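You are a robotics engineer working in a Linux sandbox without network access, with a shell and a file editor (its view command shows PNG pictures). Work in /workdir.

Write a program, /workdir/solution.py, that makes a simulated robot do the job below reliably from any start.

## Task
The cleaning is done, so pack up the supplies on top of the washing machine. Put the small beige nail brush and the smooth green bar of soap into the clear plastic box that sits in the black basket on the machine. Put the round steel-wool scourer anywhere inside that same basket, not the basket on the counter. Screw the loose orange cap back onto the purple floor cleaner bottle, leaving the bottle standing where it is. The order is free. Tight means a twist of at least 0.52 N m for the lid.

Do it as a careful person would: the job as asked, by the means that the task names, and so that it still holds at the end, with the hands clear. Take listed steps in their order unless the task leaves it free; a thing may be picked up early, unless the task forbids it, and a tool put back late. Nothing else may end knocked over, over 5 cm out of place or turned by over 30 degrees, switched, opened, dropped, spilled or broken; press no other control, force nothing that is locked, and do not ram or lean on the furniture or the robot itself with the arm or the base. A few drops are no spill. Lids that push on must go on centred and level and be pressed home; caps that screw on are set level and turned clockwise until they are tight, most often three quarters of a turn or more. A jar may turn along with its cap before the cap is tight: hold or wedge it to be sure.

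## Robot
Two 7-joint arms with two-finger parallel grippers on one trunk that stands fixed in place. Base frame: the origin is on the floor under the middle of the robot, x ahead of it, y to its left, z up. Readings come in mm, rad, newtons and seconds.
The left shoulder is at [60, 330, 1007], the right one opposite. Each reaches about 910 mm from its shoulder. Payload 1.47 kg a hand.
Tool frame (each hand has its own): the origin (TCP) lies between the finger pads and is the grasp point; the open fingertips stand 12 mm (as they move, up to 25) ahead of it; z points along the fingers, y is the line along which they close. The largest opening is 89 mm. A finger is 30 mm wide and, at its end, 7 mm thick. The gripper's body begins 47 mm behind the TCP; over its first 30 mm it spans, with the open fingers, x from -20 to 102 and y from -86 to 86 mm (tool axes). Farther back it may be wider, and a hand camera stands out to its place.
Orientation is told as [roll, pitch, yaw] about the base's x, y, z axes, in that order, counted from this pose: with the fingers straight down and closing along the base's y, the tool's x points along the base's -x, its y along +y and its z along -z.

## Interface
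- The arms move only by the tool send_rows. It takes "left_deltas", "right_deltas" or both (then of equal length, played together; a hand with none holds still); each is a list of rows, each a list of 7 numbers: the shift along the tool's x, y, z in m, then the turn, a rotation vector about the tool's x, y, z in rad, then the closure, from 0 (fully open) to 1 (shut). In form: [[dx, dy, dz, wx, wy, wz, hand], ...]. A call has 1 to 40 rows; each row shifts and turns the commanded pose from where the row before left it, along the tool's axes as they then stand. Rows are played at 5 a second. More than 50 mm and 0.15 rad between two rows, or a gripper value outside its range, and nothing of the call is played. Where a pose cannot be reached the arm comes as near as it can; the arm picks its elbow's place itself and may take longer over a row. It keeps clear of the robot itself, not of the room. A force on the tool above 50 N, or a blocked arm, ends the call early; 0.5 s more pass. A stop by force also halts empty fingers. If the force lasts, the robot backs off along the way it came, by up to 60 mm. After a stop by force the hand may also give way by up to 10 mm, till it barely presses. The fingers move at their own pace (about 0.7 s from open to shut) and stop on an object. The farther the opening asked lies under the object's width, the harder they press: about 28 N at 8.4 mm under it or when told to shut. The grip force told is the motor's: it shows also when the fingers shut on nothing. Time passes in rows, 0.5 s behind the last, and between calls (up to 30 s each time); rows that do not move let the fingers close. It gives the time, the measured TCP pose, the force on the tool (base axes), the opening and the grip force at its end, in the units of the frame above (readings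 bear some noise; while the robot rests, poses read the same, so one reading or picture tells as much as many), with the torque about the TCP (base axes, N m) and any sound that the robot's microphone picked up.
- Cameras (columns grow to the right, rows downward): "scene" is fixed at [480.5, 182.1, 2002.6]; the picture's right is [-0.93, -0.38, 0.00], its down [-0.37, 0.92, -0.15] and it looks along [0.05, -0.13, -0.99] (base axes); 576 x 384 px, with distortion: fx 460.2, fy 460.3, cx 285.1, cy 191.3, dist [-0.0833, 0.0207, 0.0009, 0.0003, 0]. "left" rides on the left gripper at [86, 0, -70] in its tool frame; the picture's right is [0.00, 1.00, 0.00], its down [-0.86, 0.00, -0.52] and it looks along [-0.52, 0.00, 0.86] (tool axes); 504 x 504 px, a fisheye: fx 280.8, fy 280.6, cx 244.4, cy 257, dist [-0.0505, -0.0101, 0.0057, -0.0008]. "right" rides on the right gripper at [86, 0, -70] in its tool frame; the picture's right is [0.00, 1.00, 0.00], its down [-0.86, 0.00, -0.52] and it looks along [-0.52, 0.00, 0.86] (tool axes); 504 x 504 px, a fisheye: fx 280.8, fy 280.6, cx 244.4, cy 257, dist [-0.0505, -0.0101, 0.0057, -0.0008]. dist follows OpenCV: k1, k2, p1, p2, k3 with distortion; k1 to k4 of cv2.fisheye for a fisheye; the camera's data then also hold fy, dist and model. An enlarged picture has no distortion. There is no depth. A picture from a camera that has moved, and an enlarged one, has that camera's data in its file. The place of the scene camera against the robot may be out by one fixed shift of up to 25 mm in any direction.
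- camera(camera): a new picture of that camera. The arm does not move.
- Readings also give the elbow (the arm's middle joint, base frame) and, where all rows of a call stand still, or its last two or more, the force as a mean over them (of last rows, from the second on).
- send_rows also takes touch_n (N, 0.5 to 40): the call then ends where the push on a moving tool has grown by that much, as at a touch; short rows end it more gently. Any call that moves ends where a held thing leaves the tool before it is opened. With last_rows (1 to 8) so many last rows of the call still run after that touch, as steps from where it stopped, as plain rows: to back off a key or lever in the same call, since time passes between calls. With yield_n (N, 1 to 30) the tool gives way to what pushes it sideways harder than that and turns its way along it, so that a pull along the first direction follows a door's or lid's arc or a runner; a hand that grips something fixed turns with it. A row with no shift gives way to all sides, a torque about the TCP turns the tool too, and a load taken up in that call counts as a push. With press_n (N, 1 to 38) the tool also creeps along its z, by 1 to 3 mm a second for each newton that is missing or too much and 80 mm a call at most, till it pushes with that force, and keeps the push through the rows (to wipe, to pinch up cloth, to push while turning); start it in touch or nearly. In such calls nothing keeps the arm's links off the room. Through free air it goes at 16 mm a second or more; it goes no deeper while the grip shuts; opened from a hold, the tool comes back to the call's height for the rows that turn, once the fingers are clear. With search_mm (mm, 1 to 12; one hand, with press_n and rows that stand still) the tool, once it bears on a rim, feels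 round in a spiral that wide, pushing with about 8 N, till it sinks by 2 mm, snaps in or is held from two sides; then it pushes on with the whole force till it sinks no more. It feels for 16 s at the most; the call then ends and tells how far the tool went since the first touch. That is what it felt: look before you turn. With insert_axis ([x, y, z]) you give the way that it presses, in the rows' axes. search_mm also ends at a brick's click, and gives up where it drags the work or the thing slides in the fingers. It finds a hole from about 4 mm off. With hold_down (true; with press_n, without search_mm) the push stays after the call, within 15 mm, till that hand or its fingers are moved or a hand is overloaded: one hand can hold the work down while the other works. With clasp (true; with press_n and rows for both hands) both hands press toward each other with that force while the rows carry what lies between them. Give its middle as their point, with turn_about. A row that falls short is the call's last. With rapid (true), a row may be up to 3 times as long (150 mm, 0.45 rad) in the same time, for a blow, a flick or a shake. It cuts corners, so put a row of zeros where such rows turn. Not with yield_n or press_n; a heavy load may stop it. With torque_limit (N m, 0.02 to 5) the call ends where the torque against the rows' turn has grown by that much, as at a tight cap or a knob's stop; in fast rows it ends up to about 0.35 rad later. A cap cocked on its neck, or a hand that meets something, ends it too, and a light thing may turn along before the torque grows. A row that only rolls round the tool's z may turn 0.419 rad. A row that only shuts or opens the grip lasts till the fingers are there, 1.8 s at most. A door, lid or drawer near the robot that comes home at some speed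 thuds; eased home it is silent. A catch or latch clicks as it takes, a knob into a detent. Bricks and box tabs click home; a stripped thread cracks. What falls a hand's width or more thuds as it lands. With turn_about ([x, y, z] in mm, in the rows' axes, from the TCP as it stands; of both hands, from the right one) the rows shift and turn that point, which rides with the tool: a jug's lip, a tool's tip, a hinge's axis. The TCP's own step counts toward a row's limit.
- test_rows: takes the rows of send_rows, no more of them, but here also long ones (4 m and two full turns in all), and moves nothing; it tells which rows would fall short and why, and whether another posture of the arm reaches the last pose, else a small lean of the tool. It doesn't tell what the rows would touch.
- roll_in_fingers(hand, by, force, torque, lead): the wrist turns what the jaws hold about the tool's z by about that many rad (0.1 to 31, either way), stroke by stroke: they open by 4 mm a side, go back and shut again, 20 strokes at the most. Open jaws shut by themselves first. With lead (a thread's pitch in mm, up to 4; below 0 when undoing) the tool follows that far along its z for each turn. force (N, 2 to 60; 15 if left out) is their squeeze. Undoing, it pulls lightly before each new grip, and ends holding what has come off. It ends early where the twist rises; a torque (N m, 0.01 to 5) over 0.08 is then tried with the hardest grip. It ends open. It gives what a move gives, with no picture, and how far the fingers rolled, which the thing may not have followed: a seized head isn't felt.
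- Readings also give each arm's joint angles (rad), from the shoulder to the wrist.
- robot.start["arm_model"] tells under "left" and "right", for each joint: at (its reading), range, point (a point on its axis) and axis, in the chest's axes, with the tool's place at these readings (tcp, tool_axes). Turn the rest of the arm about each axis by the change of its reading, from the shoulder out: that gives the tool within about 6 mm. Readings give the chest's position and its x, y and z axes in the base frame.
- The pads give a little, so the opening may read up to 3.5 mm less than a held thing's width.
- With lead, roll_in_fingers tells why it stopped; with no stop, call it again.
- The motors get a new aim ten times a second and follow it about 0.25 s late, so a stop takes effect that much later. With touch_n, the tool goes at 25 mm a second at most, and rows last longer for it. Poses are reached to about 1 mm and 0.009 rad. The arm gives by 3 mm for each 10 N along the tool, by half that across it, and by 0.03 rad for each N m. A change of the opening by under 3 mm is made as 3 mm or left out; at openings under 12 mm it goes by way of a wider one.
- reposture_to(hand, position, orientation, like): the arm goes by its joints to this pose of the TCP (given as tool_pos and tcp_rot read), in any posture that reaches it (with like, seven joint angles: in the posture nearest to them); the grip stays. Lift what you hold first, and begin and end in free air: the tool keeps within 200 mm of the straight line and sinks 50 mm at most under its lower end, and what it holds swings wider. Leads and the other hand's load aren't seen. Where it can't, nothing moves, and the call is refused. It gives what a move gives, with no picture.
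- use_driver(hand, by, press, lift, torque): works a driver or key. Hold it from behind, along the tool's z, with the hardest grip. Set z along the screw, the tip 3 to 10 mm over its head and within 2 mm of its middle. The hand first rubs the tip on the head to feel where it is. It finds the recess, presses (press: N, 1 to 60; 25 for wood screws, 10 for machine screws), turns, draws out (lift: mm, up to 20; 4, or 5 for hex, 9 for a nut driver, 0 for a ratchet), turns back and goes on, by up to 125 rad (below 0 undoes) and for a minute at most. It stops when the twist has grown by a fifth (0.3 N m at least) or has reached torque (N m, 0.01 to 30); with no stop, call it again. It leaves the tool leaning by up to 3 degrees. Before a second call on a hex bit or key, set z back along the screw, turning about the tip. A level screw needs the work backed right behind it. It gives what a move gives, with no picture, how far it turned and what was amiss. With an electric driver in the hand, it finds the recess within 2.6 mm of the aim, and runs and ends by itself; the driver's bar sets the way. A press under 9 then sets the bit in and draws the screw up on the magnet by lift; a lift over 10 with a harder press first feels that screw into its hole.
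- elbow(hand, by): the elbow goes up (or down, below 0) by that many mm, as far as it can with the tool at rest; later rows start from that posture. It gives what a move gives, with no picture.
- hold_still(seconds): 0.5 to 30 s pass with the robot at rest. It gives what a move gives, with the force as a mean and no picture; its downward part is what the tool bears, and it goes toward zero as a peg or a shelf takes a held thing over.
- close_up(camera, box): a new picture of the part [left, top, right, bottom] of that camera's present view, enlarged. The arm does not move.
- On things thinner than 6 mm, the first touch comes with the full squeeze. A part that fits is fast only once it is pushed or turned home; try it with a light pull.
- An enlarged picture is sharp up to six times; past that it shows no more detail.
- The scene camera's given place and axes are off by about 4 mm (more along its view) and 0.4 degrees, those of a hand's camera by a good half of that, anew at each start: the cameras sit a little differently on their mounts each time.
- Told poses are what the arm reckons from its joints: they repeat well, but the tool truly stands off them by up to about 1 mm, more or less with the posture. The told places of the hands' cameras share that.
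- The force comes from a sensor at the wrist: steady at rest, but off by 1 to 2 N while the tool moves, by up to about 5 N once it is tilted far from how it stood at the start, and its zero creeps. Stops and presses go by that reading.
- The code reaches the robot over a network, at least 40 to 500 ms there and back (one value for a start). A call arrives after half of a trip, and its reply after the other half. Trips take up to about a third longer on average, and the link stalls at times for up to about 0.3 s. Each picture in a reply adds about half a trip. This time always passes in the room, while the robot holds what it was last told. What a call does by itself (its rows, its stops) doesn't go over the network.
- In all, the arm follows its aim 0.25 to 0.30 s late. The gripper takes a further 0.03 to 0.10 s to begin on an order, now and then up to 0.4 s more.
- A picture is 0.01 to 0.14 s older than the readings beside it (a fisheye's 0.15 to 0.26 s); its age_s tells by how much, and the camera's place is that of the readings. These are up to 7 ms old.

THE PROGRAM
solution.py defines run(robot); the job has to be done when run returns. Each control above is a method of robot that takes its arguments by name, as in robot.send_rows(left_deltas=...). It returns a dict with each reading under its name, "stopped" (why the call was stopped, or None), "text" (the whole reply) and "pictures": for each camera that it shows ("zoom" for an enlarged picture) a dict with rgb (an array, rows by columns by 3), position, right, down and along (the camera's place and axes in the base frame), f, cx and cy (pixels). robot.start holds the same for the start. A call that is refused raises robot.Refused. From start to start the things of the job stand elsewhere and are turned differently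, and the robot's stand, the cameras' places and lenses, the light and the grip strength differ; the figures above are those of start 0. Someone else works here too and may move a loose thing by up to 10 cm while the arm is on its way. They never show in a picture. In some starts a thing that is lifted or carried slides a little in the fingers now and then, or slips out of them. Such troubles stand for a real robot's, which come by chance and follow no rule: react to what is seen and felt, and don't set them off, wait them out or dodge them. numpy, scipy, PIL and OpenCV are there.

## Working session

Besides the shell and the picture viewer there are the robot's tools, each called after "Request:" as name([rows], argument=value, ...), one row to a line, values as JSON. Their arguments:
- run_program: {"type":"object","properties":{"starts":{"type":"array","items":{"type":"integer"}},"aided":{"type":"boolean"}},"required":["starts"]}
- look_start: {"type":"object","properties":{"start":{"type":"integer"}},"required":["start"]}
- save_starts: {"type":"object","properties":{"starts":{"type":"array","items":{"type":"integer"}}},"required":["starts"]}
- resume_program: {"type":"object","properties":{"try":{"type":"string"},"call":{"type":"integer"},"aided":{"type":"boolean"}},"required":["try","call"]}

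Start 0 reads:
time_s: 0.0
left_tool_pos: [336.9, 199.8, 1280.4]
left_tcp_rot: [0.0, 0.0, 0.0]
left_wrist_force: [0.0, 0.0, 0.0]
left_ft_torque: [0.0, 0.0, 0.0]
left_gripper_width: 88.8
left_finger_force: 0.1
left_joint angles: [0.958, -0.339, -0.333, 1.405, -0.124, 2.054, -2.557]
left_elbow: [44.8, 381.0, 1299.9]
right_tool_pos: [368.3, -132.5, 1248.9]
right_tcp_rot: [0.0, 0.0, 0.001]
right_wrist_force: [0.0, 0.0, 0.0]
right_ft_torque: [0.0, 0.0, 0.0]
right_gripper_width: 88.8
right_finger_force: 0.1
right_joint angles: [0.939, -0.202, -0.293, 1.408, -0.063, 1.927, -2.512]
right_elbow: [67.0, -347.1, 1303.9]
chest position: [-0.0, 0.0, 1007.1]
chest axes: [[1.0, 0.0, 0.0], [0.0, 1.0, 0.0], [0.0, 0.0, 1.0]]
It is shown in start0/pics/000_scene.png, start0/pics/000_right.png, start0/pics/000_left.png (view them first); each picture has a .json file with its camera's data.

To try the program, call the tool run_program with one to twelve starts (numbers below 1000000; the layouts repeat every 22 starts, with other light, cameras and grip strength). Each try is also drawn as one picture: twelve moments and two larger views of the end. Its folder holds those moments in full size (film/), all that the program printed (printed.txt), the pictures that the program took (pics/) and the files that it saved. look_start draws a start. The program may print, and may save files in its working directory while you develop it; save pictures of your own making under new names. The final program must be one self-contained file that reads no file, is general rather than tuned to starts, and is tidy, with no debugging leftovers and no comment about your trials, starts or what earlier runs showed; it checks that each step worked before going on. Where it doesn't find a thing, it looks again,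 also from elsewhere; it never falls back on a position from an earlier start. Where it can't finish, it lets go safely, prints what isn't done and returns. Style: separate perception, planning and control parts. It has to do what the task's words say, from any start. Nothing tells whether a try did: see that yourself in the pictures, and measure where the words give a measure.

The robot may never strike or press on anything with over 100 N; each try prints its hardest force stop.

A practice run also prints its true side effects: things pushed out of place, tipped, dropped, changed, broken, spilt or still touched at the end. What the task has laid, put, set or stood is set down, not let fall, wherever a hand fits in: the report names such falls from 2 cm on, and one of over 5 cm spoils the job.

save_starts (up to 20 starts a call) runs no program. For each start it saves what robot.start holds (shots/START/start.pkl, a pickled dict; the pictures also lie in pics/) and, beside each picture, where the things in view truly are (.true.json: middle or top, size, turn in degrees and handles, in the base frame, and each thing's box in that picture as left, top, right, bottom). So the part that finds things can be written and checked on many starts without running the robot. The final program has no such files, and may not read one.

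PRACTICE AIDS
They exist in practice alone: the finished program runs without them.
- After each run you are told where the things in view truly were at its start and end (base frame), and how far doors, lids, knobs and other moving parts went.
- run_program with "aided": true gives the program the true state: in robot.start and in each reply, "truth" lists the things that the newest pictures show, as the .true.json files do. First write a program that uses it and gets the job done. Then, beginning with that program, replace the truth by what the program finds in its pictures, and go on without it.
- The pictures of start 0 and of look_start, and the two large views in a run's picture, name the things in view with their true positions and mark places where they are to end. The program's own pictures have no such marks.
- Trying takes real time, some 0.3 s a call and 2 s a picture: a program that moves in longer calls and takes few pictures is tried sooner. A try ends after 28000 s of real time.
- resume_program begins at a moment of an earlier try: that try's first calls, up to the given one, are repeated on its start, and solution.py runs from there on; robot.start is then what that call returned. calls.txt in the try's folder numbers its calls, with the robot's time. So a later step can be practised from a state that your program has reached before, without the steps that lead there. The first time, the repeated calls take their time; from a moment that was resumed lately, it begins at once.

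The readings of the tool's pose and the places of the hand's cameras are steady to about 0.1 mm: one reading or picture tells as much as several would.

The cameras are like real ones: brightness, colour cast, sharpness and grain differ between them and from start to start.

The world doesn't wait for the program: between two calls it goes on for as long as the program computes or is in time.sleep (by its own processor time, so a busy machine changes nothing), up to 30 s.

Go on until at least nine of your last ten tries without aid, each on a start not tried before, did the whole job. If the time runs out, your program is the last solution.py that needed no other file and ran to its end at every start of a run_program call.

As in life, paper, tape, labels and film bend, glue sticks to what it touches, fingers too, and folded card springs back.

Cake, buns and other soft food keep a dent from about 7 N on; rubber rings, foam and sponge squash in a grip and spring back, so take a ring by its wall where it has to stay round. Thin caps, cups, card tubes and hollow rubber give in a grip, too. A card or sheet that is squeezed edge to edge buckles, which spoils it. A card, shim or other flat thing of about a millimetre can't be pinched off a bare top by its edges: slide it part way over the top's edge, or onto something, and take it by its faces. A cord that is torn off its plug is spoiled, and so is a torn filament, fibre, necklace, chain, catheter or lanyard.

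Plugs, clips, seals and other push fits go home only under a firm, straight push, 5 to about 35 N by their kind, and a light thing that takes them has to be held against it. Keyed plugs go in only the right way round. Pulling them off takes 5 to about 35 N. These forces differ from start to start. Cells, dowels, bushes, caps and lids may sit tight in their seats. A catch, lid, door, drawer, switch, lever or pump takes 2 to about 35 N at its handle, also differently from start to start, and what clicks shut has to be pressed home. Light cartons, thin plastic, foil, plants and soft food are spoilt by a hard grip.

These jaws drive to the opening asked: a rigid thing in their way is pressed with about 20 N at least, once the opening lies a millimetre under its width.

```bash
cd /workdir; ls -laR . | head -50; cat start0/pics/*.json; nproc; free -g; python3 -c "import cv2, numpy, scipy; print(cv2.__version__, numpy.__version__, scipy.__version__)"; pip list 2>/dev/null
```

```text
.:
total 16
drwxr-xr-x  4 agent agent 4096 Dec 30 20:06 .
drwxr-xr-x 22 root  root  4096 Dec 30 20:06 ..
drwxr-xr-x  2 agent agent 4096 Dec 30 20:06 pics
drwxr-xr-x  3 agent agent 4096 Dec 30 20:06 start0

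./pics:
total 8
drwxr-xr-x 2 agent agent 4096 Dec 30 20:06 .
drwxr-xr-x 4 agent agent 4096 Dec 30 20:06 ..

./start0:
total 12
drwxr-xr-x 3 agent agent 4096 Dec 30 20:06 .
drwxr-xr-x 4 agent agent 4096 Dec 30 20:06 ..
drwxr-xr-x 2 agent agent 4096 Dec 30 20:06 pics

./start0/pics:
total 944
drwxr-xr-x 2 agent agent   4096 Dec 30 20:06 .
drwxr-xr-x 3 agent agent   4096 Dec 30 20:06 ..
-rw-r--r-- 1 agent agent    270 Jan  1  1970 000_left.json
-rw-r--r-- 1 agent agent 306655 Jan  1  1970 000_left.png
-rw-r--r-- 1 agent agent    273 Jan  1  1970 000_right.json
-rw-r--r-- 1 agent agent 322771 Jan  1  1970 000_right.png
-rw-r--r-- 1 agent agent    273 Jan  1  1970 000_scene.json
-rw-r--r-- 1 agent agent 311399 Jan  1  1970 000_scene.png
{"position": [250.8, 200.0, 1350.5], "right": [0.0001, 1.0, -0.0009], "down": [0.8554, 0.0003, 0.518], "along": [0.518, -0.0008, -0.8554], "f": 280.8, "cx": 244.4, "cy": 257.0, "fy": 280.6, "dist": [-0.0505, -0.0101, 0.0057, -0.0008], "model": "fisheye", "age_s": 0.242}{"position": [281.9, -132.9, 1319.0], "right": [-0.0004, 1.0, -0.0013], "down": [0.8559, 0.0011, 0.5173], "along": [0.5173, -0.001, -0.8559], "f": 280.8, "cx": 244.4, "cy": 257.0, "fy": 280.6, "dist": [-0.0505, -0.0101, 0.0057, -0.0008], "model": "fisheye", "age_s": 0.246}{"position": [480.5, 182.1, 2002.6], "right": [-0.9262, -0.377, 0.0], "down": [-0.373, 0.9164, -0.1452], "along": [0.0547, -0.1345, -0.9894], "f": 460.2, "cx": 285.1, "cy": 191.3, "fy": 460.3, "dist": [-0.0833, 0.0207, 0.0009, 0.0003, 0], "model": "radial", "age_s": 0.091}2
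               total        used        free      shared  buff/cache   available
Mem:               3           0           3           0           0           3
Swap:              0           0           0
4.12.0 2.3.5 1.16.1
```

View /workdir/start0/pics/000_scene.png

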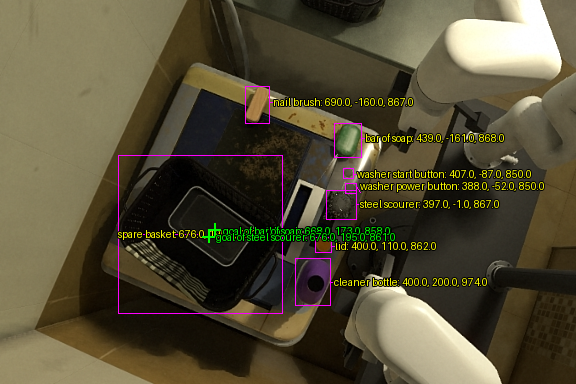

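View /workdir/start0/pics/000_left.png

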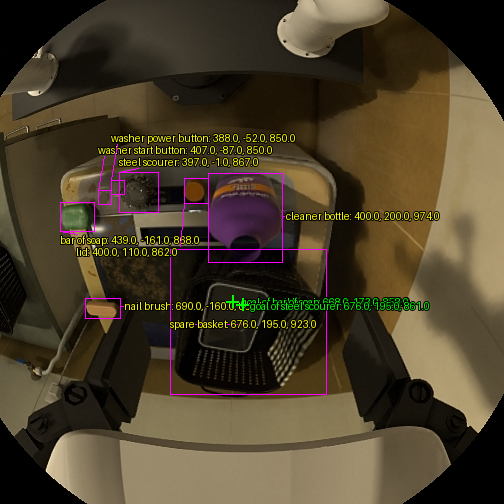

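View /workdir/start0/pics/000_right.png

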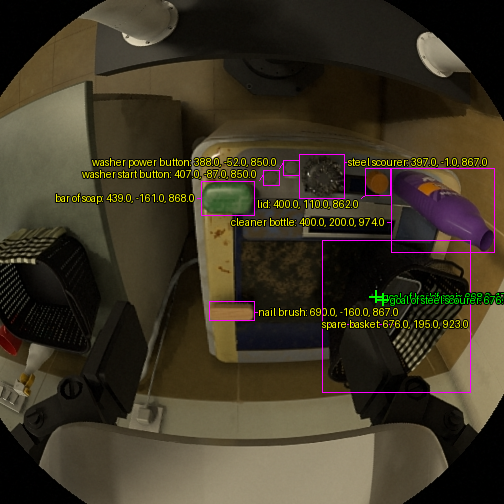

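Request:
save_starts(starts=[0,1,2,3,4,5,6,7,8,9,10,11,12,13,14,15,16,17,18,19])

```text
shots/0: start.pkl, pics/000_scene.true.json, pics/000_right.true.json, pics/000_left.true.json
shots/1: start.pkl, pics/000_scene.true.json, pics/000_right.true.json, pics/000_left.true.json
shots/2: start.pkl, pics/000_scene.true.json, pics/000_right.true.json, pics/000_left.true.json
shots/3: start.pkl, pics/000_scene.true.json, pics/000_right.true.json, pics/000_left.true.json
shots/4: start.pkl, pics/000_scene.true.json, pics/000_right.true.json, pics/000_left.true.json
shots/5: start.pkl, pics/000_scene.true.json, pics/000_right.true.json, pics/000_left.true.json
shots/6: start.pkl, pics/000_scene.true.json, pics/000_right.true.json, pics/000_left.true.json
shots/7: start.pkl, pics/000_scene.true.json, pics/000_right.true.json, pics/000_left.true.json
shots/8: start.pkl, pics/000_scene.true.json, pics/000_right.true.json, pics/000_left.true.json
shots/9: start.pkl, pics/000_scene.true.json, pics/000_right.true.json, pics/000_left.true.json
shots/10: start.pkl, pics/000_scene.true.json, pics/000_right.true.json, pics/000_left.true.json
shots/11: start.pkl, pics/000_scene.true.json, pics/000_right.true.json, pics/000_left.true.json
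shots/12: start.pkl, pics/000_scene.true.json, pics/000_right.true.json, pics/000_left.true.json
shots/13: start.pkl, pics/000_scene.true.json, pics/000_right.true.json, pics/000_left.true.json
shots/14: start.pkl, pics/000_scene.true.json, pics/000_right.true.json, pics/000_left.true.json
shots/15: start.pkl, pics/000_scene.true.json, pics/000_right.true.json, pics/000_left.true.json
shots/16: start.pkl, pics/000_scene.true.json, pics/000_right.true.json, pics/000_left.true.json
shots/17: start.pkl, pics/000_scene.true.json, pics/000_right.true.json, pics/000_left.true.json
shots/18: start.pkl, pics/000_scene.true.json, pics/000_right.true.json, pics/000_left.true.json
shots/19: start.pkl, pics/000_scene.true.json, pics/000_right.true.json, pics/000_left.true.json
```

Request:
save_starts(starts=[20,21,22,23,24,25,26,27,28,29,30,31,32,33,34,35,36,37,38,39])

```text
shots/20: start.pkl, pics/000_scene.true.json, pics/000_right.true.json, pics/000_left.true.json
shots/21: start.pkl, pics/000_scene.true.json, pics/000_right.true.json, pics/000_left.true.json
shots/22: start.pkl, pics/000_scene.true.json, pics/000_right.true.json, pics/000_left.true.json
shots/23: start.pkl, pics/000_scene.true.json, pics/000_right.true.json, pics/000_left.true.json
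shots/24: start.pkl, pics/000_scene.true.json, pics/000_right.true.json, pics/000_left.true.json
shots/25: start.pkl, pics/000_scene.true.json, pics/000_right.true.json, pics/000_left.true.json
shots/26: start.pkl, pics/000_scene.true.json, pics/000_right.true.json, pics/000_left.true.json
shots/27: start.pkl, pics/000_scene.true.json, pics/000_right.true.json, pics/000_left.true.json
shots/28: start.pkl, pics/000_scene.true.json, pics/000_right.true.json, pics/000_left.true.json
shots/29: start.pkl, pics/000_scene.true.json, pics/000_right.true.json, pics/000_left.true.json
shots/30: start.pkl, pics/000_scene.true.json, pics/000_right.true.json, pics/000_left.true.json
shots/31: start.pkl, pics/000_scene.true.json, pics/000_right.true.json, pics/000_left.true.json
shots/32: start.pkl, pics/000_scene.true.json, pics/000_right.true.json, pics/000_left.true.json
shots/33: start.pkl, pics/000_scene.true.json, pics/000_right.true.json, pics/000_left.true.json
shots/34: start.pkl, pics/000_scene.true.json, pics/000_right.true.json, pics/000_left.true.json
shots/35: start.pkl, pics/000_scene.true.json, pics/000_right.true.json, pics/000_left.true.json
shots/36: start.pkl, pics/000_scene.true.json, pics/000_right.true.json, pics/000_left.true.json
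shots/37: start.pkl, pics/000_scene.true.json, pics/000_right.true.json, pics/000_left.true.json
shots/38: start.pkl, pics/000_scene.true.json, pics/000_right.true.json, pics/000_left.true.json
shots/39: start.pkl, pics/000_scene.true.json, pics/000_right.true.json, pics/000_left.true.json
```

```bash
cd /workdir; ls shots/0 shots/0/pics; cat shots/0/pics/000_scene.true.json; echo; python3 -c "
import pickle
d=pickle.load(open('shots/0/start.pkl','rb'))
for k,v in d.items():
    if k=='pictures':
        for c,p in v.items():
            print(c,{a:(b if a!='rgb' else b.shape) for a,b in p.items()})
    else: print(k,repr(v))
"
```

```text
shots/0:
pics
start.pkl

shots/0/pics:
000_left.json
000_left.png
000_left.true.json
000_right.json
000_right.png
000_right.true.json
000_scene.json
000_scene.png
000_scene.true.json
{"time_s": 0.0, "things": [{"name": "nail brush", "centre": [690.0, -160.0, 867.0], "size": [95.0, 36.0, 34.0], "yaw": 90.0, "tilt": 0, "foot_top_z": [850.0, 884.0], "box": [245, 86, 269, 123]}, {"name": "clear box", "top": [668.0, 173.0, 858.0], "size": [169.0, 99.0], "yaw": 167.0}, {"name": "bar of soap", "centre": [439.0, -161.0, 868.0], "size": [87.0, 57.0, 30.0], "yaw": 92.0, "tilt": 5, "foot_top_z": [848.0, 887.0], "box": [334, 123, 361, 157]}, {"name": "steel scourer", "centre": [397.0, -1.0, 867.0], "size": [74.0, 74.0, 35.0], "yaw": 67.0, "tilt": 0, "foot_top_z": [850.0, 885.0], "box": [326, 190, 356, 219]}, {"name": "spare basket", "centre": [676.0, 195.0, 923.0], "size": [383.0, 262.0, 146.0], "yaw": 167.0, "tilt": 0, "foot_top_z": [850.0, 996.0], "handles": [[857.0, 152.0, 992.0], [495.0, 238.0, 992.0]], "box": [118, 155, 282, 313]}, {"name": "cleaner bottle", "centre": [400.0, 200.0, 974.0], "size": [100.0, 62.0, 248.0], "yaw": -89.0, "tilt":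 0, "foot_top_z": [850.0, 1098.0], "box": [295, 258, 330, 305]}, {"name": "washer start button", "centre": [407.0, -87.0, 850.0], "handles": [[407.0, -87.0, 852.0]], "moves": "slides", "axis": [0.0, 0.0, -1.0], "now": -0.0, "shut_open": [0.0, 2.0], "box": [343, 168, 353, 178]}, {"name": "washer power button", "centre": [388.0, -52.0, 850.0], "handles": [[388.0, -52.0, 852.0]], "moves": "slides", "axis": [0.0, 0.0, -1.0], "now": -0.0, "shut_open": [0.0, 2.0], "box": [345, 183, 356, 193]}, {"name": "lid", "centre": [400.0, 110.0, 862.0], "size": [40.0, 40.0, 24.0], "yaw": 0.0, "tilt": 0, "foot_top_z": [850.0, 874.0], "box": [315, 237, 331, 252]}]}
stopped None
text 'time_s: 0.0\nleft_tool_pos: [336.9, 199.8, 1280.4]\nleft_tcp_rot: [0.0, 0.0, 0.0]\nleft_wrist_force: [0.0, 0.0, 0.0]\nleft_ft_torque: [0.0, 0.0, 0.0]\nleft_gripper_width: 88.8\nleft_finger_force: 0.1\nleft_joint angles: [0.958, -0.339, -0.333, 1.405, -0.124, 2.054, -2.557]\nleft_elbow: [44.8, 381.0, 1299.9]\nright_tool_pos: [368.3, -132.5, 1248.9]\nright_tcp_rot: [0.0, 0.0, 0.001]\nright_wrist_force: [0.0, 0.0, 0.0]\nright_ft_torque: [0.0, 0.0, 0.0]\nright_gripper_width: 88.8\nright_finger_force: 0.1\nright_joint angles: [0.939, -0.202, -0.293, 1.408, -0.063, 1.927, -2.512]\nright_elbow: [67.0, -347.1, 1303.9]\nchest position: [-0.0, 0.0, 1007.1]\nchest axes: [[1.0, 0.0, 0.0], [0.0, 1.0, 0.0], [0.0, 0.0, 1.0]]'
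time_s 0.0
left_tool_pos [336.9, 199.8, 1280.4]
left_tcp_rot [0.0, 0.0, 0.0]
left_wrist_force [0.0, 0.0, 0.0]
left_ft_torque [0.0, 0.0, 0.0]
left_gripper_width 88.8
left_finger_force 0.1
left_joint angles [0.958, -0.339, -0.333, 1.405, -0.124, 2.054, -2.557]
left_elbow [44.8, 381.0, 1299.9]
right_tool_pos [368.3, -132.5, 1248.9]
right_tcp_rot [0.0, 0.0, 0.001]
right_wrist_force [0.0, 0.0, 0.0]
right_ft_torque [0.0, 0.0, 0.0]
right_gripper_width 88.8
right_finger_force 0.1
right_joint angles [0.939, -0.202, -0.293, 1.408, -0.063, 1.927, -2.512]
right_elbow [67.0, -347.1, 1303.9]
chest position [-0.0, 0.0, 1007.1]
chest axes [[1.0, 0.0, 0.0], [0.0, 1.0, 0.0], [0.0, 0.0, 1.0]]
scene {'position': array([ 480.5,  182.1, 2002.6]), 'right': array([-0.9262, -0.377 ,  0.    ]), 'down': array([-0.373 ,  0.9164, -0.1452]), 'along': array([ 0.0547, -0.1345, -0.9894]), 'f': 460.2, 'cx': 285.1, 'cy': 191.3, 'fy': 460.3, 'dist': array([-0.0833,  0.0207,  0.0009,  0.0003,  0.    ]), 'model': 'radial', 'age_s': 0.091, 'rgb': (384, 576, 3)}
right {'position': array([ 281.9, -132.9, 1319. ]), 'right': array([-4.0e-04,  1.0e+00, -1.3e-03]), 'down': array([0.8559, 0.0011, 0.5173]), 'along': array([ 0.5173, -0.001 , -0.8559]), 'f': 280.8, 'cx': 244.4, 'cy': 257.0, 'fy': 280.6, 'dist': array([-0.0505, -0.0101,  0.0057, -0.0008]), 'model': 'fisheye', 'age_s': 0.246, 'rgb': (504, 504, 3)}
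left {'position': array([ 250.8,  200. , 1350.5]), 'right': array([ 1.e-04,  1.e+00, -9.e-04]), 'down': array([8.554e-01, 3.000e-04, 5.180e-01]), 'along': array([ 5.180e-01, -8.000e-04, -8.554e-01]), 'f': 280.8, 'cx': 244.4, 'cy': 257.0, 'fy': 280.6, 'dist': array([-0.0505, -0.0101,  0.0057, -0.0008]), 'model': 'fisheye', 'age_s': 0.242, 'rgb': (504, 504, 3)}
arm_model {'left': {'at': [0.95801, -0.33912, -0.33371, 1.40569, -0.12374, 2.0539, -2.55691], 'range': [[-3.05433, 3.05433], [-2.02458, 2.05949], [-3.05433, 3.05433], [-0.05236, 3.15905], [-3.05433, 3.05433], [-1.65806, 3.10669], [-3.05433, 3.05433]], 'point': [[60.0, 330.0, 0.0], [60.0, 330.0, 0.0], [3.9, 409.7, 276.3], [44.9, 381.4, 292.8], [273.2, 241.7, 520.2], [273.2, 241.7, 520.2], [336.7, 199.8, 423.2]], 'axis': [[0.0, 0.0, -1.0], [0.8181, 0.5751, 0.0], [0.1913, -0.2721, -0.9431], [0.5953, 0.7961, -0.109], [-0.7384, 0.4885, -0.465], [0.5516, 0.8341, 0.0004], [-0.0006, -0.0001, 1.0]], 'slides': [False, False, False, False, False, False, False], 'tcp': [336.8, 199.8, 273.4], 'tool_axes': [[-1.0, -0.0004, -0.0006], [-0.0004, 1.0, 0.0001], [0.0006, 0.0001, -1.0]]}, 'right': {'at': [0.93969, -0.20246, -0.29322, 1.40918, -0.06196, 1.92615, -2.51118], 'range': [[-3.05433, 3.05433], [-2.02458, 2.05949], [-3.05433, 3.05433], [-0.05236, 3.15905], [-3.05433, 3.05433], [-1.65806, 3.10669], [-3.05433, 3.05433]], 'point': [[60.0, -330.0, 0.0], [60.0, -330.0, 0.0], [25.2, -377.6, 287.0], [66.5, -346.8, 297.1], [307.0, -177.1, 488.7], [307.0, -177.1, 488.7], [368.4, -132.3, 391.7]], 'axis': [[0.0, 0.0, 1.0], [-0.8074, 0.59, 0.0], [-0.1186, -0.1623, 0.9796], [-0.6059, 0.7934, 0.0581], [0.7573, 0.5529, 0.3476], [-0.5896, 0.8077, 0.0], [-0.0003, -0.0002, -1.0]], 'slides': [False, False, False, False, False, False, False], 'tcp':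 [368.3, -132.4, 241.9], 'tool_axes': [[-1.0, -0.0003, 0.0003], [-0.0003, 1.0, -0.0002], [-0.0003, -0.0002, -1.0]]}}
```

```bash
cd /workdir; cat > tab.py <<'E'
import json,pickle,numpy as np
def truth(s):
    T={}
    for c in ('scene','left','right'):
        for t in json.load(open(f'shots/{s}/pics/000_{c}.true.json'))['things']:
            T.setdefault(t['name'],t)
    return T
if __name__=='__main__':
  names=set()
  for s in range(40):
    T=truth(s); names|=set(T)
  print(names)
  for n in sorted(names):
    print('==',n)
    for s in range(25):
        t=truth(s).get(n)
        if t: print(s,t.get('centre',t.get('top')),t.get('size'),t.get('yaw'),t.get('tilt'),t.get('foot_top_z'))
  for s in range(25):
    d=pickle.load(open(f'shots/{s}/start.pkl','rb'))
    print(s,d['left_tool_pos'],d['right_tool_pos'],d['left_tcp_rot'],d['right_tcp_rot'],d['chest position'],d['pictures']['scene']['position'],d['pictures']['scene']['f'])
E
python3 tab.py
python3 -c "
from PIL import Image
for k in range(2):
    im=Image.new('RGB',(576*3,384*4))
    for i in range(12):
        im.paste(Image.open(f'shots/{k*12+i}/pics/000_scene.png'),((i%3)*576,(i//3)*384))
    im.save(f'pics/scenes{k}.png')
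"
```

```text
{'old coir scourer', 'cleaning basket', 'first louvre pane', 'cleaner bottle', 'clear box', 'bar of soap', 'spare basket', 'nail brush', 'clear plastic box', 'spare checked cloth', 'washer power button', 'checked cloth', 'washer start button', 'steel scourer', 'lid'}
== bar of soap
0 [439.0, -161.0, 868.0] [87.0, 57.0, 30.0] 92.0 5 [848.0, 887.0]
1 [439.0, -212.0, 867.0] [87.0, 57.0, 30.0] 92.0 5 [848.0, 886.0]
2 [489.0, -211.0, 868.0] [87.0, 57.0, 30.0] 92.0 5 [848.0, 887.0]
3 [439.0, -211.0, 868.0] [87.0, 57.0, 30.0] 92.0 5 [848.0, 887.0]
4 [439.0, -211.0, 868.0] [87.0, 57.0, 30.0] 92.0 5 [848.0, 887.0]
5 [539.0, -211.0, 868.0] [87.0, 57.0, 30.0] 92.0 5 [848.0, 887.0]
6 [489.0, -211.0, 868.0] [87.0, 57.0, 30.0] 92.0 5 [848.0, 887.0]
7 [439.0, -211.0, 868.0] [87.0, 57.0, 30.0] 92.0 5 [848.0, 887.0]
8 [539.0, -211.0, 867.0] [87.0, 57.0, 30.0] 92.0 5 [848.0, 886.0]
9 [539.0, -212.0, 867.0] [87.0, 57.0, 30.0] 92.0 5 [848.0, 886.0]
10 [439.0, -161.0, 867.0] [87.0, 57.0, 30.0] 92.0 5 [848.0, 886.0]
11 [439.0, -211.0, 868.0] [87.0, 57.0, 30.0] 92.0 5 [848.0, 887.0]
12 [489.0, -161.0, 867.0] [87.0, 57.0, 30.0] 92.0 5 [848.0, 886.0]
13 [439.0, -211.0, 867.0] [87.0, 57.0, 30.0] 92.0 5 [848.0, 886.0]
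14 [439.0, -212.0, 867.0] [87.0, 57.0, 30.0] 92.0 5 [848.0, 886.0]
15 [439.0, -211.0, 868.0] [87.0, 57.0, 30.0] 92.0 5 [848.0, 887.0]
16 [489.0, -212.0, 867.0] [87.0, 57.0, 30.0] 92.0 5 [848.0, 886.0]
17 [489.0, -211.0, 868.0] [87.0, 57.0, 30.0] 92.0 5 [848.0, 887.0]
18 [539.0, -161.0, 868.0] [87.0, 57.0, 30.0] 92.0 5 [848.0, 887.0]
19 [489.0, -212.0, 867.0] [87.0, 57.0, 30.0] 92.0 5 [848.0, 886.0]
20 [489.0, -211.0, 868.0] [87.0, 57.0, 30.0] 92.0 5 [848.0, 887.0]
21 [267.0, -495.0, 867.0] [87.0, 57.0, 30.0] 47.0 5 [848.0, 886.0]
22 [439.0, -161.0, 868.0] [87.0, 57.0, 30.0] 92.0 5 [848.0, 887.0]
23 [439.0, -212.0, 867.0] [87.0, 57.0, 30.0] 92.0 5 [848.0, 886.0]
24 [489.0, -211.0, 868.0] [87.0, 57.0, 30.0] 92.0 5 [848.0, 887.0]
== checked cloth
8 [593.0, -659.0, 933.0] None None None None
10 [493.0, -609.0, 933.0] None None None None
12 [543.0, -609.0, 933.0] None None None None
24 [543.0, -659.0, 933.0] None None None None
== cleaner bottle
0 [400.0, 200.0, 974.0] [100.0, 62.0, 248.0] -89.0 0 [850.0, 1098.0]
1 [394.0, 190.0, 975.0] [100.0, 62.0, 248.0] 0.0 2 [849.0, 1101.0]
2 [452.0, 157.0, 974.0] [100.0, 62.0, 248.0] -95.0 0 [850.0, 1098.0]
3 [409.0, 175.0, 974.0] [100.0, 62.0, 248.0] -112.0 0 [850.0, 1098.0]
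4 [396.0, 153.0, 974.0] [100.0, 62.0, 248.0] 106.0 0 [850.0, 1098.0]
5 [505.0, 158.0, 974.0] [100.0, 62.0, 248.0] 82.0 0 [850.0, 1098.0]
6 [448.0, 151.0, 974.0] [100.0, 62.0, 248.0] -71.0 0 [850.0, 1098.0]
7 [406.0, 219.0, 974.0] [100.0, 62.0, 248.0] 108.0 0 [850.0, 1098.0]
8 [494.0, 190.0, 975.0] [100.0, 62.0, 248.0] 0.0 2 [849.0, 1101.0]
9 [494.0, 190.0, 975.0] [100.0, 62.0, 248.0] 0.0 2 [849.0, 1101.0]
10 [393.0, 244.0, 975.0] [100.0, 62.0, 248.0] 3.0 2 [849.0, 1100.0]
11 [394.0, 190.0, 975.0] [100.0, 62.0, 248.0] 0.0 2 [849.0, 1101.0]
12 [444.0, 209.0, 975.0] [100.0, 62.0, 248.0] -3.0 2 [849.0, 1100.0]
13 [394.0, 190.0, 975.0] [100.0, 62.0, 248.0] 0.0 2 [849.0, 1101.0]
14 [394.0, 190.0, 975.0] [100.0, 62.0, 248.0] 0.0 2 [849.0, 1101.0]
15 [411.0, 195.0, 974.0] [100.0, 62.0, 248.0] -79.0 0 [850.0, 1098.0]
16 [444.0, 190.0, 975.0] [100.0, 62.0, 248.0] 0.0 2 [849.0, 1101.0]
17 [451.0, 159.0, 974.0] [100.0, 62.0, 248.0] 120.0 0 [850.0, 1098.0]
18 [512.0, 271.0, 974.0] [100.0, 62.0, 248.0] -94.0 0 [850.0, 1098.0]
19 [444.0, 190.0, 975.0] [100.0, 62.0, 248.0] 0.0 2 [849.0, 1101.0]
20 [443.0, 206.0, 974.0] [100.0, 62.0, 248.0] 87.0 0 [850.0, 1098.0]
21 [520.0, -179.0, 975.0] [100.0, 62.0, 248.0] -45.0 2 [849.0, 1101.0]
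22 [400.0, 200.0, 974.0] [100.0, 62.0, 248.0] -89.0 0 [850.0, 1098.0]
23 [394.0, 190.0, 975.0] [100.0, 62.0, 248.0] 0.0 2 [849.0, 1101.0]
24 [452.0, 157.0, 974.0] [100.0, 62.0, 248.0] -95.0 0 [850.0, 1098.0]
== cleaning basket
10 [615.0, -620.0, 923.0] [383.0, 262.0, 146.0] -90.0 0 [850.0, 996.0]
== clear box
0 [668.0, 173.0, 858.0] [169.0, 99.0] 167.0 None None
1 [713.0, 96.0, 858.0] [169.0, 99.0] -143.0 None None
2 [756.0, 128.0, 858.0] [169.0, 99.0] -38.0 None None
3 [716.0, 118.0, 858.0] [169.0, 99.0] -66.0 None None
4 [723.0, 179.0, 858.0] [169.0, 99.0] -153.0 None None
5 [764.0, 133.0, 858.0] [169.0, 99.0] 97.0 None None
6 [761.0, 117.0, 858.0] [169.0, 99.0] 177.0 None None
7 [667.0, 106.0, 858.0] [169.0, 99.0] 139.0 None None
8 [780.0, 249.0, 858.0] [169.0, 99.0] 74.0 None None
9 [807.0, 105.0, 858.0] [169.0, 99.0] -145.0 None None
10 [680.0, 279.0, 858.0] [169.0, 99.0] 102.0 None None
11 [835.0, 210.0, 858.0] [169.0, 99.0] -96.0 None None
12 [759.0, 187.0, 858.0] [169.0, 99.0] 18.0 None None
13 [739.0, 241.0, 858.0] [169.0, 99.0] 108.0 None None
14 [615.0, 129.0, 858.0] [169.0, 99.0] 86.0 None None
15 [695.0, 133.0, 858.0] [169.0, 99.0] 63.0 None None
16 [760.0, 127.0, 858.0] [169.0, 99.0] -47.0 None None
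17 [759.0, 124.0, 858.0] [169.0, 99.0] -26.0 None None
18 [790.0, 186.0, 858.0] [169.0, 99.0] 47.0 None None
19 [773.0, 97.0, 858.0] [169.0, 99.0] -10.0 None None
20 [787.0, 125.0, 858.0] [169.0, 99.0] -59.0 None None
21 [693.0, -467.0, 858.0] [169.0, 99.0] 155.0 None None
22 [668.0, 173.0, 858.0] [169.0, 99.0] 167.0 None None
23 [713.0, 96.0, 858.0] [169.0, 99.0] -143.0 None None
24 [756.0, 128.0, 858.0] [169.0, 99.0] -38.0 None None
== clear plastic box
14 [615.0, 129.0, 887.0] [185.0, 115.0, 66.0] 86.0 0 [854.0, 920.0]
== first louvre pane
13 [175.0, 588.0, 1424.0] None None None None
== lid
0 [400.0, 110.0, 862.0] [40.0, 40.0, 24.0] 0.0 0 [850.0, 874.0]
1 [400.0, 60.0, 862.0] [40.0, 40.0, 24.0] 0.0 0 [850.0, 874.0]
2 [450.0, 60.0, 862.0] [40.0, 40.0, 24.0] 0.0 0 [850.0, 874.0]
3 [400.0, 60.0, 862.0] [40.0, 40.0, 24.0] 0.0 0 [850.0, 874.0]
5 [500.0, 60.0, 862.0] [40.0, 40.0, 24.0] 0.0 0 [850.0, 874.0]
6 [450.0, 60.0, 862.0] [40.0, 40.0, 24.0] 0.0 0 [850.0, 874.0]
10 [400.0, 110.0, 862.0] [40.0, 40.0, 24.0] 0.0 0 [850.0, 874.0]
11 [400.0, 60.0, 862.0] [40.0, 40.0, 24.0] 0.0 0 [850.0, 874.0]
12 [450.0, 110.0, 862.0] [40.0, 40.0, 24.0] 0.0 0 [850.0, 874.0]
13 [400.0, 60.0, 862.0] [40.0, 40.0, 24.0] 0.0 0 [850.0, 874.0]
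14 [400.0, 60.0, 862.0] [40.0, 40.0, 24.0] 0.0 0 [850.0, 874.0]
15 [400.0, 60.0, 862.0] [40.0, 40.0, 24.0] 0.0 0 [850.0, 874.0]
16 [450.0, 60.0, 862.0] [40.0, 40.0, 24.0] 0.0 0 [850.0, 874.0]
17 [450.0, 60.0, 862.0] [40.0, 40.0, 24.0] 0.0 0 [850.0, 874.0]
19 [450.0, 60.0, 862.0] [40.0, 40.0, 24.0] 0.0 0 [850.0, 874.0]
20 [450.0, 60.0, 862.0] [40.0, 40.0, 24.0] 0.0 0 [850.0, 874.0]
21 [431.0, -276.0, 862.0] [40.0, 40.0, 24.0] -45.0 0 [850.0, 874.0]
22 [400.0, 110.0, 862.0] [40.0, 40.0, 24.0] 0.0 0 [850.0, 874.0]
23 [400.0, 60.0, 862.0] [40.0, 40.0, 24.0] 0.0 0 [850.0, 874.0]
24 [450.0, 60.0, 862.0] [40.0, 40.0, 24.0] 0.0 0 [850.0, 874.0]
== nail brush
0 [690.0, -160.0, 867.0] [95.0, 36.0, 34.0] 90.0 0 [850.0, 884.0]
1 [690.0, -210.0, 867.0] [95.0, 36.0, 34.0] 90.0 0 [850.0, 884.0]
2 [740.0, -210.0, 867.0] [95.0, 36.0, 34.0] 90.0 0 [850.0, 884.0]
3 [690.0, -210.0, 867.0] [95.0, 36.0, 34.0] 90.0 0 [850.0, 884.0]
4 [690.0, -210.0, 867.0] [95.0, 36.0, 34.0] 90.0 0 [850.0, 884.0]
5 [790.0, -210.0, 867.0] [95.0, 36.0, 34.0] 90.0 0 [850.0, 884.0]
6 [740.0, -210.0, 867.0] [95.0, 36.0, 34.0] 90.0 0 [850.0, 884.0]
7 [690.0, -210.0, 867.0] [95.0, 36.0, 34.0] 90.0 0 [850.0, 884.0]
8 [790.0, -210.0, 867.0] [95.0, 36.0, 34.0] 90.0 0 [850.0, 884.0]
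9 [790.0, -210.0, 867.0] [95.0, 36.0, 34.0] 90.0 0 [850.0, 884.0]
10 [690.0, -160.0, 867.0] [95.0, 36.0, 34.0] 90.0 0 [850.0, 884.0]
11 [690.0, -210.0, 867.0] [95.0, 36.0, 34.0] 90.0 0 [850.0, 884.0]
12 [740.0, -160.0, 867.0] [95.0, 36.0, 34.0] 90.0 0 [850.0, 884.0]
13 [690.0, -210.0, 867.0] [95.0, 36.0, 34.0] 90.0 0 [850.0, 884.0]
14 [690.0, -210.0, 867.0] [95.0, 36.0, 34.0] 90.0 0 [850.0, 884.0]
15 [690.0, -210.0, 867.0] [95.0, 36.0, 34.0] 90.0 0 [850.0, 884.0]
16 [740.0, -210.0, 867.0] [95.0, 36.0, 34.0] 90.0 0 [850.0, 884.0]
17 [740.0, -210.0, 867.0] [95.0, 36.0, 34.0] 90.0 0 [850.0, 884.0]
18 [790.0, -160.0, 867.0] [95.0, 36.0, 34.0] 90.0 0 [850.0, 884.0]
19 [740.0, -210.0, 867.0] [95.0, 36.0, 34.0] 90.0 0 [850.0, 884.0]
20 [740.0, -210.0, 867.0] [95.0, 36.0, 34.0] 90.0 0 [850.0, 884.0]
21 [446.0, -672.0, 867.0] [95.0, 36.0, 34.0] 45.0 0 [850.0, 884.0]
22 [690.0, -160.0, 867.0] [95.0, 36.0, 34.0] 90.0 0 [850.0, 884.0]
23 [690.0, -210.0, 867.0] [95.0, 36.0, 34.0] 90.0 0 [850.0, 884.0]
24 [740.0, -210.0, 867.0] [95.0, 36.0, 34.0] 90.0 0 [850.0, 884.0]
== old coir scourer
16 [125.0, 534.0, 1364.0] None None None None
== spare basket
0 [676.0, 195.0, 923.0] [383.0, 262.0, 146.0] 167.0 0 [850.0, 996.0]
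1 [700.0, 116.0, 923.0] [383.0, 262.0, 146.0] -143.0 0 [850.0, 996.0]
2 [740.0, 110.0, 923.0] [383.0, 262.0, 146.0] -38.0 0 [850.0, 996.0]
3 [693.0, 110.0, 923.0] [383.0, 262.0, 146.0] -66.0 0 [850.0, 996.0]
4 [714.0, 201.0, 923.0] [383.0, 262.0, 146.0] -153.0 0 [850.0, 996.0]
5 [788.0, 134.0, 923.0] [383.0, 262.0, 146.0] 96.0 0 [850.0, 996.0]
6 [764.0, 141.0, 923.0] [383.0, 262.0, 146.0] 177.0 0 [850.0, 996.0]
7 [684.0, 122.0, 923.0] [383.0, 262.0, 146.0] 138.0 0 [850.0, 996.0]
8 [802.0, 240.0, 923.0] [383.0, 262.0, 146.0] 74.0 0 [850.0, 996.0]
9 [795.0, 126.0, 923.0] [383.0, 262.0, 146.0] -145.0 0 [850.0, 996.0]
10 [704.0, 282.0, 923.0] [383.0, 262.0, 146.0] 102.0 0 [850.0, 996.0]
11 [810.0, 215.0, 923.0] [383.0, 262.0, 146.0] -96.0 0 [850.0, 996.0]
12 [765.0, 164.0, 923.0] [383.0, 262.0, 146.0] 18.0 0 [850.0, 996.0]
13 [762.0, 247.0, 923.0] [383.0, 262.0, 146.0] 108.0 0 [850.0, 996.0]
14 [639.0, 125.0, 923.0] [383.0, 262.0, 146.0] 86.0 0 [850.0, 996.0]
15 [716.0, 121.0, 923.0] [383.0, 262.0, 146.0] 63.0 0 [850.0, 996.0]
16 [741.0, 112.0, 923.0] [383.0, 262.0, 146.0] -47.0 0 [850.0, 996.0]
17 [746.0, 103.0, 923.0] [383.0, 262.0, 146.0] -26.0 0 [850.0, 996.0]
18 [806.0, 168.0, 923.0] [383.0, 262.0, 146.0] 47.0 0 [850.0, 996.0]
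19 [767.0, 74.0, 923.0] [383.0, 262.0, 146.0] -10.0 0 [850.0, 996.0]
20 [766.0, 115.0, 923.0] [383.0, 262.0, 146.0] -59.0 0 [850.0, 996.0]
21 [705.0, -446.0, 923.0] [383.0, 262.0, 146.0] 155.0 0 [850.0, 996.0]
22 [676.0, 195.0, 923.0] [383.0, 262.0, 146.0] 167.0 0 [850.0, 996.0]
23 [700.0, 116.0, 923.0] [383.0, 262.0, 146.0] -143.0 0 [850.0, 996.0]
24 [740.0, 110.0, 923.0] [383.0, 262.0, 146.0] -38.0 0 [850.0, 996.0]
== spare checked cloth
1 [635.0, 220.0, 933.0] None None None None
2 [657.0, 21.0, 933.0] None None None None
3 [577.0, 71.0, 933.0] None None None None
17 [683.0, -1.0, 933.0] None None None None
20 [656.0, 61.0, 933.0] None None None None
23 [635.0, 220.0, 933.0] None None None None
== steel scourer
0 [397.0, -1.0, 867.0] [74.0, 74.0, 35.0] 67.0 0 [850.0, 885.0]
1 [388.0, -30.0, 867.0] [74.0, 74.0, 35.0] 33.0 0 [850.0, 885.0]
2 [460.0, -33.0, 867.0] [74.0, 74.0, 35.0] 0.0 0 [850.0, 885.0]
3 [392.0, -47.0, 867.0] [74.0, 74.0, 35.0] -151.0 0 [850.0, 885.0]
4 [395.0, -39.0, 867.0] [74.0, 74.0, 35.0] 177.0 0 [850.0, 885.0]
5 [496.0, -23.0, 867.0] [74.0, 74.0, 35.0] 70.0 0 [850.0, 885.0]
6 [451.0, -44.0, 867.0] [74.0, 74.0, 35.0] -179.0 0 [850.0, 885.0]
7 [400.0, -31.0, 867.0] [74.0, 74.0, 35.0] -40.0 0 [850.0, 885.0]
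8 [503.0, -51.0, 867.0] [74.0, 74.0, 35.0] -144.0 0 [850.0, 885.0]
9 [501.0, -39.0, 867.0] [74.0, 74.0, 35.0] -106.0 0 [850.0, 885.0]
10 [400.0, -29.0, 869.0] [74.0, 74.0, 35.0] 154.0 3 [849.0, 888.0]
11 [383.0, -28.0, 867.0] [74.0, 74.0, 35.0] 84.0 0 [850.0, 885.0]
12 [452.0, 13.0, 867.0] [74.0, 74.0, 35.0] 109.0 0 [850.0, 885.0]
13 [410.0, -33.0, 867.0] [74.0, 74.0, 35.0] 0.0 0 [850.0, 885.0]
14 [401.0, -54.0, 867.0] [74.0, 74.0, 35.0] -119.0 0 [850.0, 885.0]
15 [412.0, -87.0, 869.0] [74.0, 74.0, 35.0] 8.0 3 [849.0, 888.0]
16 [450.0, -72.0, 869.0] [74.0, 74.0, 35.0] -81.0 2 [849.0, 888.0]
17 [452.0, -70.0, 869.0] [74.0, 74.0, 35.0] 171.0 2 [849.0, 888.0]
18 [504.0, -11.0, 867.0] [74.0, 74.0, 35.0] 104.0 0 [850.0, 885.0]
19 [456.0, -50.0, 867.0] [74.0, 74.0, 35.0] -140.0 0 [850.0, 885.0]
20 [452.0, -51.0, 867.0] [74.0, 74.0, 35.0] -96.0 0 [850.0, 885.0]
21 [366.0, -355.0, 867.0] [74.0, 74.0, 35.0] 55.0 0 [850.0, 885.0]
22 [397.0, -1.0, 867.0] [74.0, 74.0, 35.0] 67.0 0 [850.0, 885.0]
23 [388.0, -30.0, 867.0] [74.0, 74.0, 35.0] 33.0 0 [850.0, 885.0]
24 [460.0, -33.0, 867.0] [74.0, 74.0, 35.0] 0.0 0 [850.0, 885.0]
== washer power button
0 [388.0, -52.0, 850.0] None None None None
1 [388.0, -102.0, 850.0] None None None None
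2 [438.0, -102.0, 850.0] None None None None
3 [388.0, -102.0, 850.0] None None None None
4 [388.0, -102.0, 850.0] None None None None
6 [438.0, -102.0, 850.0] None None None None
7 [388.0, -102.0, 850.0] None None None None
13 [388.0, -102.0, 850.0] None None None None
14 [388.0, -102.0, 850.0] None None None None
15 [388.0, -102.0, 850.0] None None None None
17 [438.0, -102.0, 850.0] None None None None
19 [438.0, -102.0, 850.0] None None None None
20 [438.0, -102.0, 850.0] None None None None
21 [308.0, -382.0, 850.0] None None None None
22 [388.0, -52.0, 850.0] None None None None
== washer start button
0 [407.0, -87.0, 850.0] None None None None
1 [407.0, -137.0, 850.0] None None None None
2 [457.0, -137.0, 850.0] None None None None
3 [407.0, -137.0, 850.0] None None None None
4 [407.0, -137.0, 850.0] None None None None
6 [457.0, -137.0, 850.0] None None None None
7 [407.0, -137.0, 850.0] None None None None
13 [407.0, -137.0, 850.0] None None None None
14 [407.0, -137.0, 850.0] None None None None
15 [407.0, -137.0, 850.0] None None None None
17 [457.0, -137.0, 850.0] None None None None
19 [457.0, -137.0, 850.0] None None None None
20 [457.0, -137.0, 850.0] None None None None
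21 [297.0, -420.0, 850.0] None None None None
22 [407.0, -87.0, 850.0] None None None None
0 [336.9, 199.8, 1280.4] [368.3, -132.5, 1248.9] [0.0, 0.0, 0.0] [0.0, 0.0, 0.001] [-0.0, 0.0, 1007.1] [ 480.5  182.1 2002.6] 460.2
1 [344.5, 186.3, 1257.8] [363.8, -143.4, 1257.4] [0.0, 0.0, 0.0] [0.0, 0.0, 0.002] [-0.0, 0.0, 1007.3] [ 444.4  -95.6 2020.1] 456.6
2 [282.2, 153.5, 1279.2] [369.7, -129.7, 1230.6] [0.0, -0.003, 0.002] [0.0, 0.0, -0.002] [-0.1, 0.2, 1006.9] [ 497.3  200.1 2005.4] 479.4
3 [272.2, 168.8, 1288.6] [373.9, -115.4, 1208.9] [0.002, 0.0, 0.0] [0.0, 0.0, 0.0] [-0.1, -0.0, 1007.0] [ 663.2 -268.7 1950.9] 368.9
4 [274.2, 165.9, 1320.3] [309.2, -82.6, 1285.5] [0.0, 0.0, 0.0] [0.0, 0.0, 0.0] [0.0, 0.0, 1007.1] [ 475.    83.1 2054.6] 447.5
5 [349.0, 176.9, 1255.5] [285.8, -517.8, 1250.2] [0.0, 0.0, 0.0] [0.0, -0.001, 0.0] [-0.1, -0.0, 1007.1] [ 497.2   56.4 2073.5] 374.6
6 [365.0, 142.5, 1208.7] [366.1, -138.7, 1245.6] [0.0, 0.0, 0.0] [0.0, 0.0, 0.0] [0.2, 0.2, 1007.0] [ 460.2  205.5 1978.4] 460.8
7 [276.5, 160.8, 1309.7] [327.2, -330.0, 1229.9] [0.0, 0.0, -0.001] [0.0, 0.0, -0.001] [0.1, 0.0, 1006.9] [ 449.   211.3 2023.3] 462.1
8 [263.4, 182.9, 1332.5] [383.5, -565.8, 1231.0] [0.0, 0.0, 0.002] [0.0, 0.0, 0.0] [-0.0, 0.1, 1007.3] [ 310.7  231.5 2080.7] 395.5
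9 [290.5, 136.1, 1277.0] [303.9, -100.7, 1292.1] [0.005, -0.003, -0.001] [0.002, 0.0, 0.0] [0.1, -0.2, 1007.0] [ 459.3  255.9 1986.8] 387.8
10 [332.1, 207.1, 1271.5] [405.3, -533.1, 1229.4] [0.0, 0.002, 0.0] [0.0, 0.0, 0.0] [-0.0, 0.3, 1007.0] [ 411.1  272.7 2117.7] 456.1
11 [268.1, 175.3, 1273.7] [304.8, -96.1, 1300.9] [0.002, 0.0, 0.0] [0.002, -0.002, 0.002] [0.0, -0.1, 1007.0] [ 320.5  277.3 2024.3] 456.7
12 [332.2, 207.0, 1248.0] [300.8, -498.1, 1236.6] [0.002, 0.0, 0.0] [0.0, 0.0, 0.0] [0.1, 0.0, 1007.0] [ 647.6 -168.4 2109.7] 389.5
13 [273.4, 168.0, 1323.6] [372.0, -122.2, 1233.3] [-0.002, 0.0, 0.0] [0.0, 0.0, 0.0] [0.1, -0.0, 1007.1] [ 343.4  135.6 2054.3] 423.3
14 [364.1, 144.8, 1209.3] [369.0, -132.4, 1250.1] [-0.001, 0.0, 0.0] [0.0, 0.0, -0.002] [0.1, -0.3, 1006.8] [ 521.1    5.7 1968. ] 324.8
15 [292.2, 131.6, 1287.4] [303.3, -103.7, 1276.2] [0.0, -0.002, 0.002] [-0.002, 0.0, -0.002] [-0.1, 0.0, 1007.0] [ 428.5  112.9 2020.7] 340.8
16 [349.6, 175.4, 1259.9] [297.9, -117.5, 1306.1] [0.005, 0.0, -0.002] [0.0, 0.0, 0.0] [-0.0, 0.1, 1007.0] [ 426.5  100.3 2010.6] 314.5
17 [300.9, 110.9, 1267.3] [378.0, -101.9, 1210.0] [0.0, 0.0, 0.0] [0.002, -0.001, 0.0] [-0.0, 0.0, 1007.0] [ 570.4  -37.8 2016.2] 415.1
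18 [282.6, 150.9, 1312.8] [301.4, -496.7, 1282.6] [0.0, -0.002, 0.0] [-0.002, 0.0, 0.0] [-0.0, -0.1, 1006.9] [ 588.9  182.7 2102.8] 422.3
19 [360.2, 154.3, 1209.0] [376.0, -109.5, 1209.1] [-0.002, 0.0, 0.0] [0.0, 0.0, -0.002] [0.0, -0.0, 1007.1] [ 419.   251.5 2315.5] 479.4
20 [342.3, 191.2, 1252.1] [371.4, -122.7, 1208.6] [-0.002, -0.002, 0.002] [-0.002, 0.001, 0.0] [-0.0, 0.0, 1006.9] [ 458.1  229.6 2005.9] 461.3
21 [320.5, -12.7, 1209.1] [253.5, -298.6, 1239.8] [0.0, 0.0, 0.002] [0.0, 0.002, 0.002] [0.0, -0.1, 1007.1] [ 640.4 -559.8 2009.3] 356.7
22 [342.0, 190.0, 1239.7] [312.8, -70.1, 1255.1] [-0.002, 0.0, 0.0] [0.0, 0.0, 0.0] [-0.2, -0.0, 1007.0] [ 601.7 -207.  1958.9] 407.4
23 [360.5, 152.3, 1248.7] [296.3, -121.9, 1295.3] [0.0, 0.0, -0.002] [0.0, 0.0, 0.0] [-0.1, -0.0, 1007.0] [ 408.7  158.2 2018.1] 353.9
24 [364.8, 141.7, 1252.0] [285.2, -518.3, 1242.0] [0.0, 0.0, -0.002] [0.0, 0.0, 0.0] [-0.1, 0.2, 1007.1] [ 426.6   55.2 2087.7] 477.7
```

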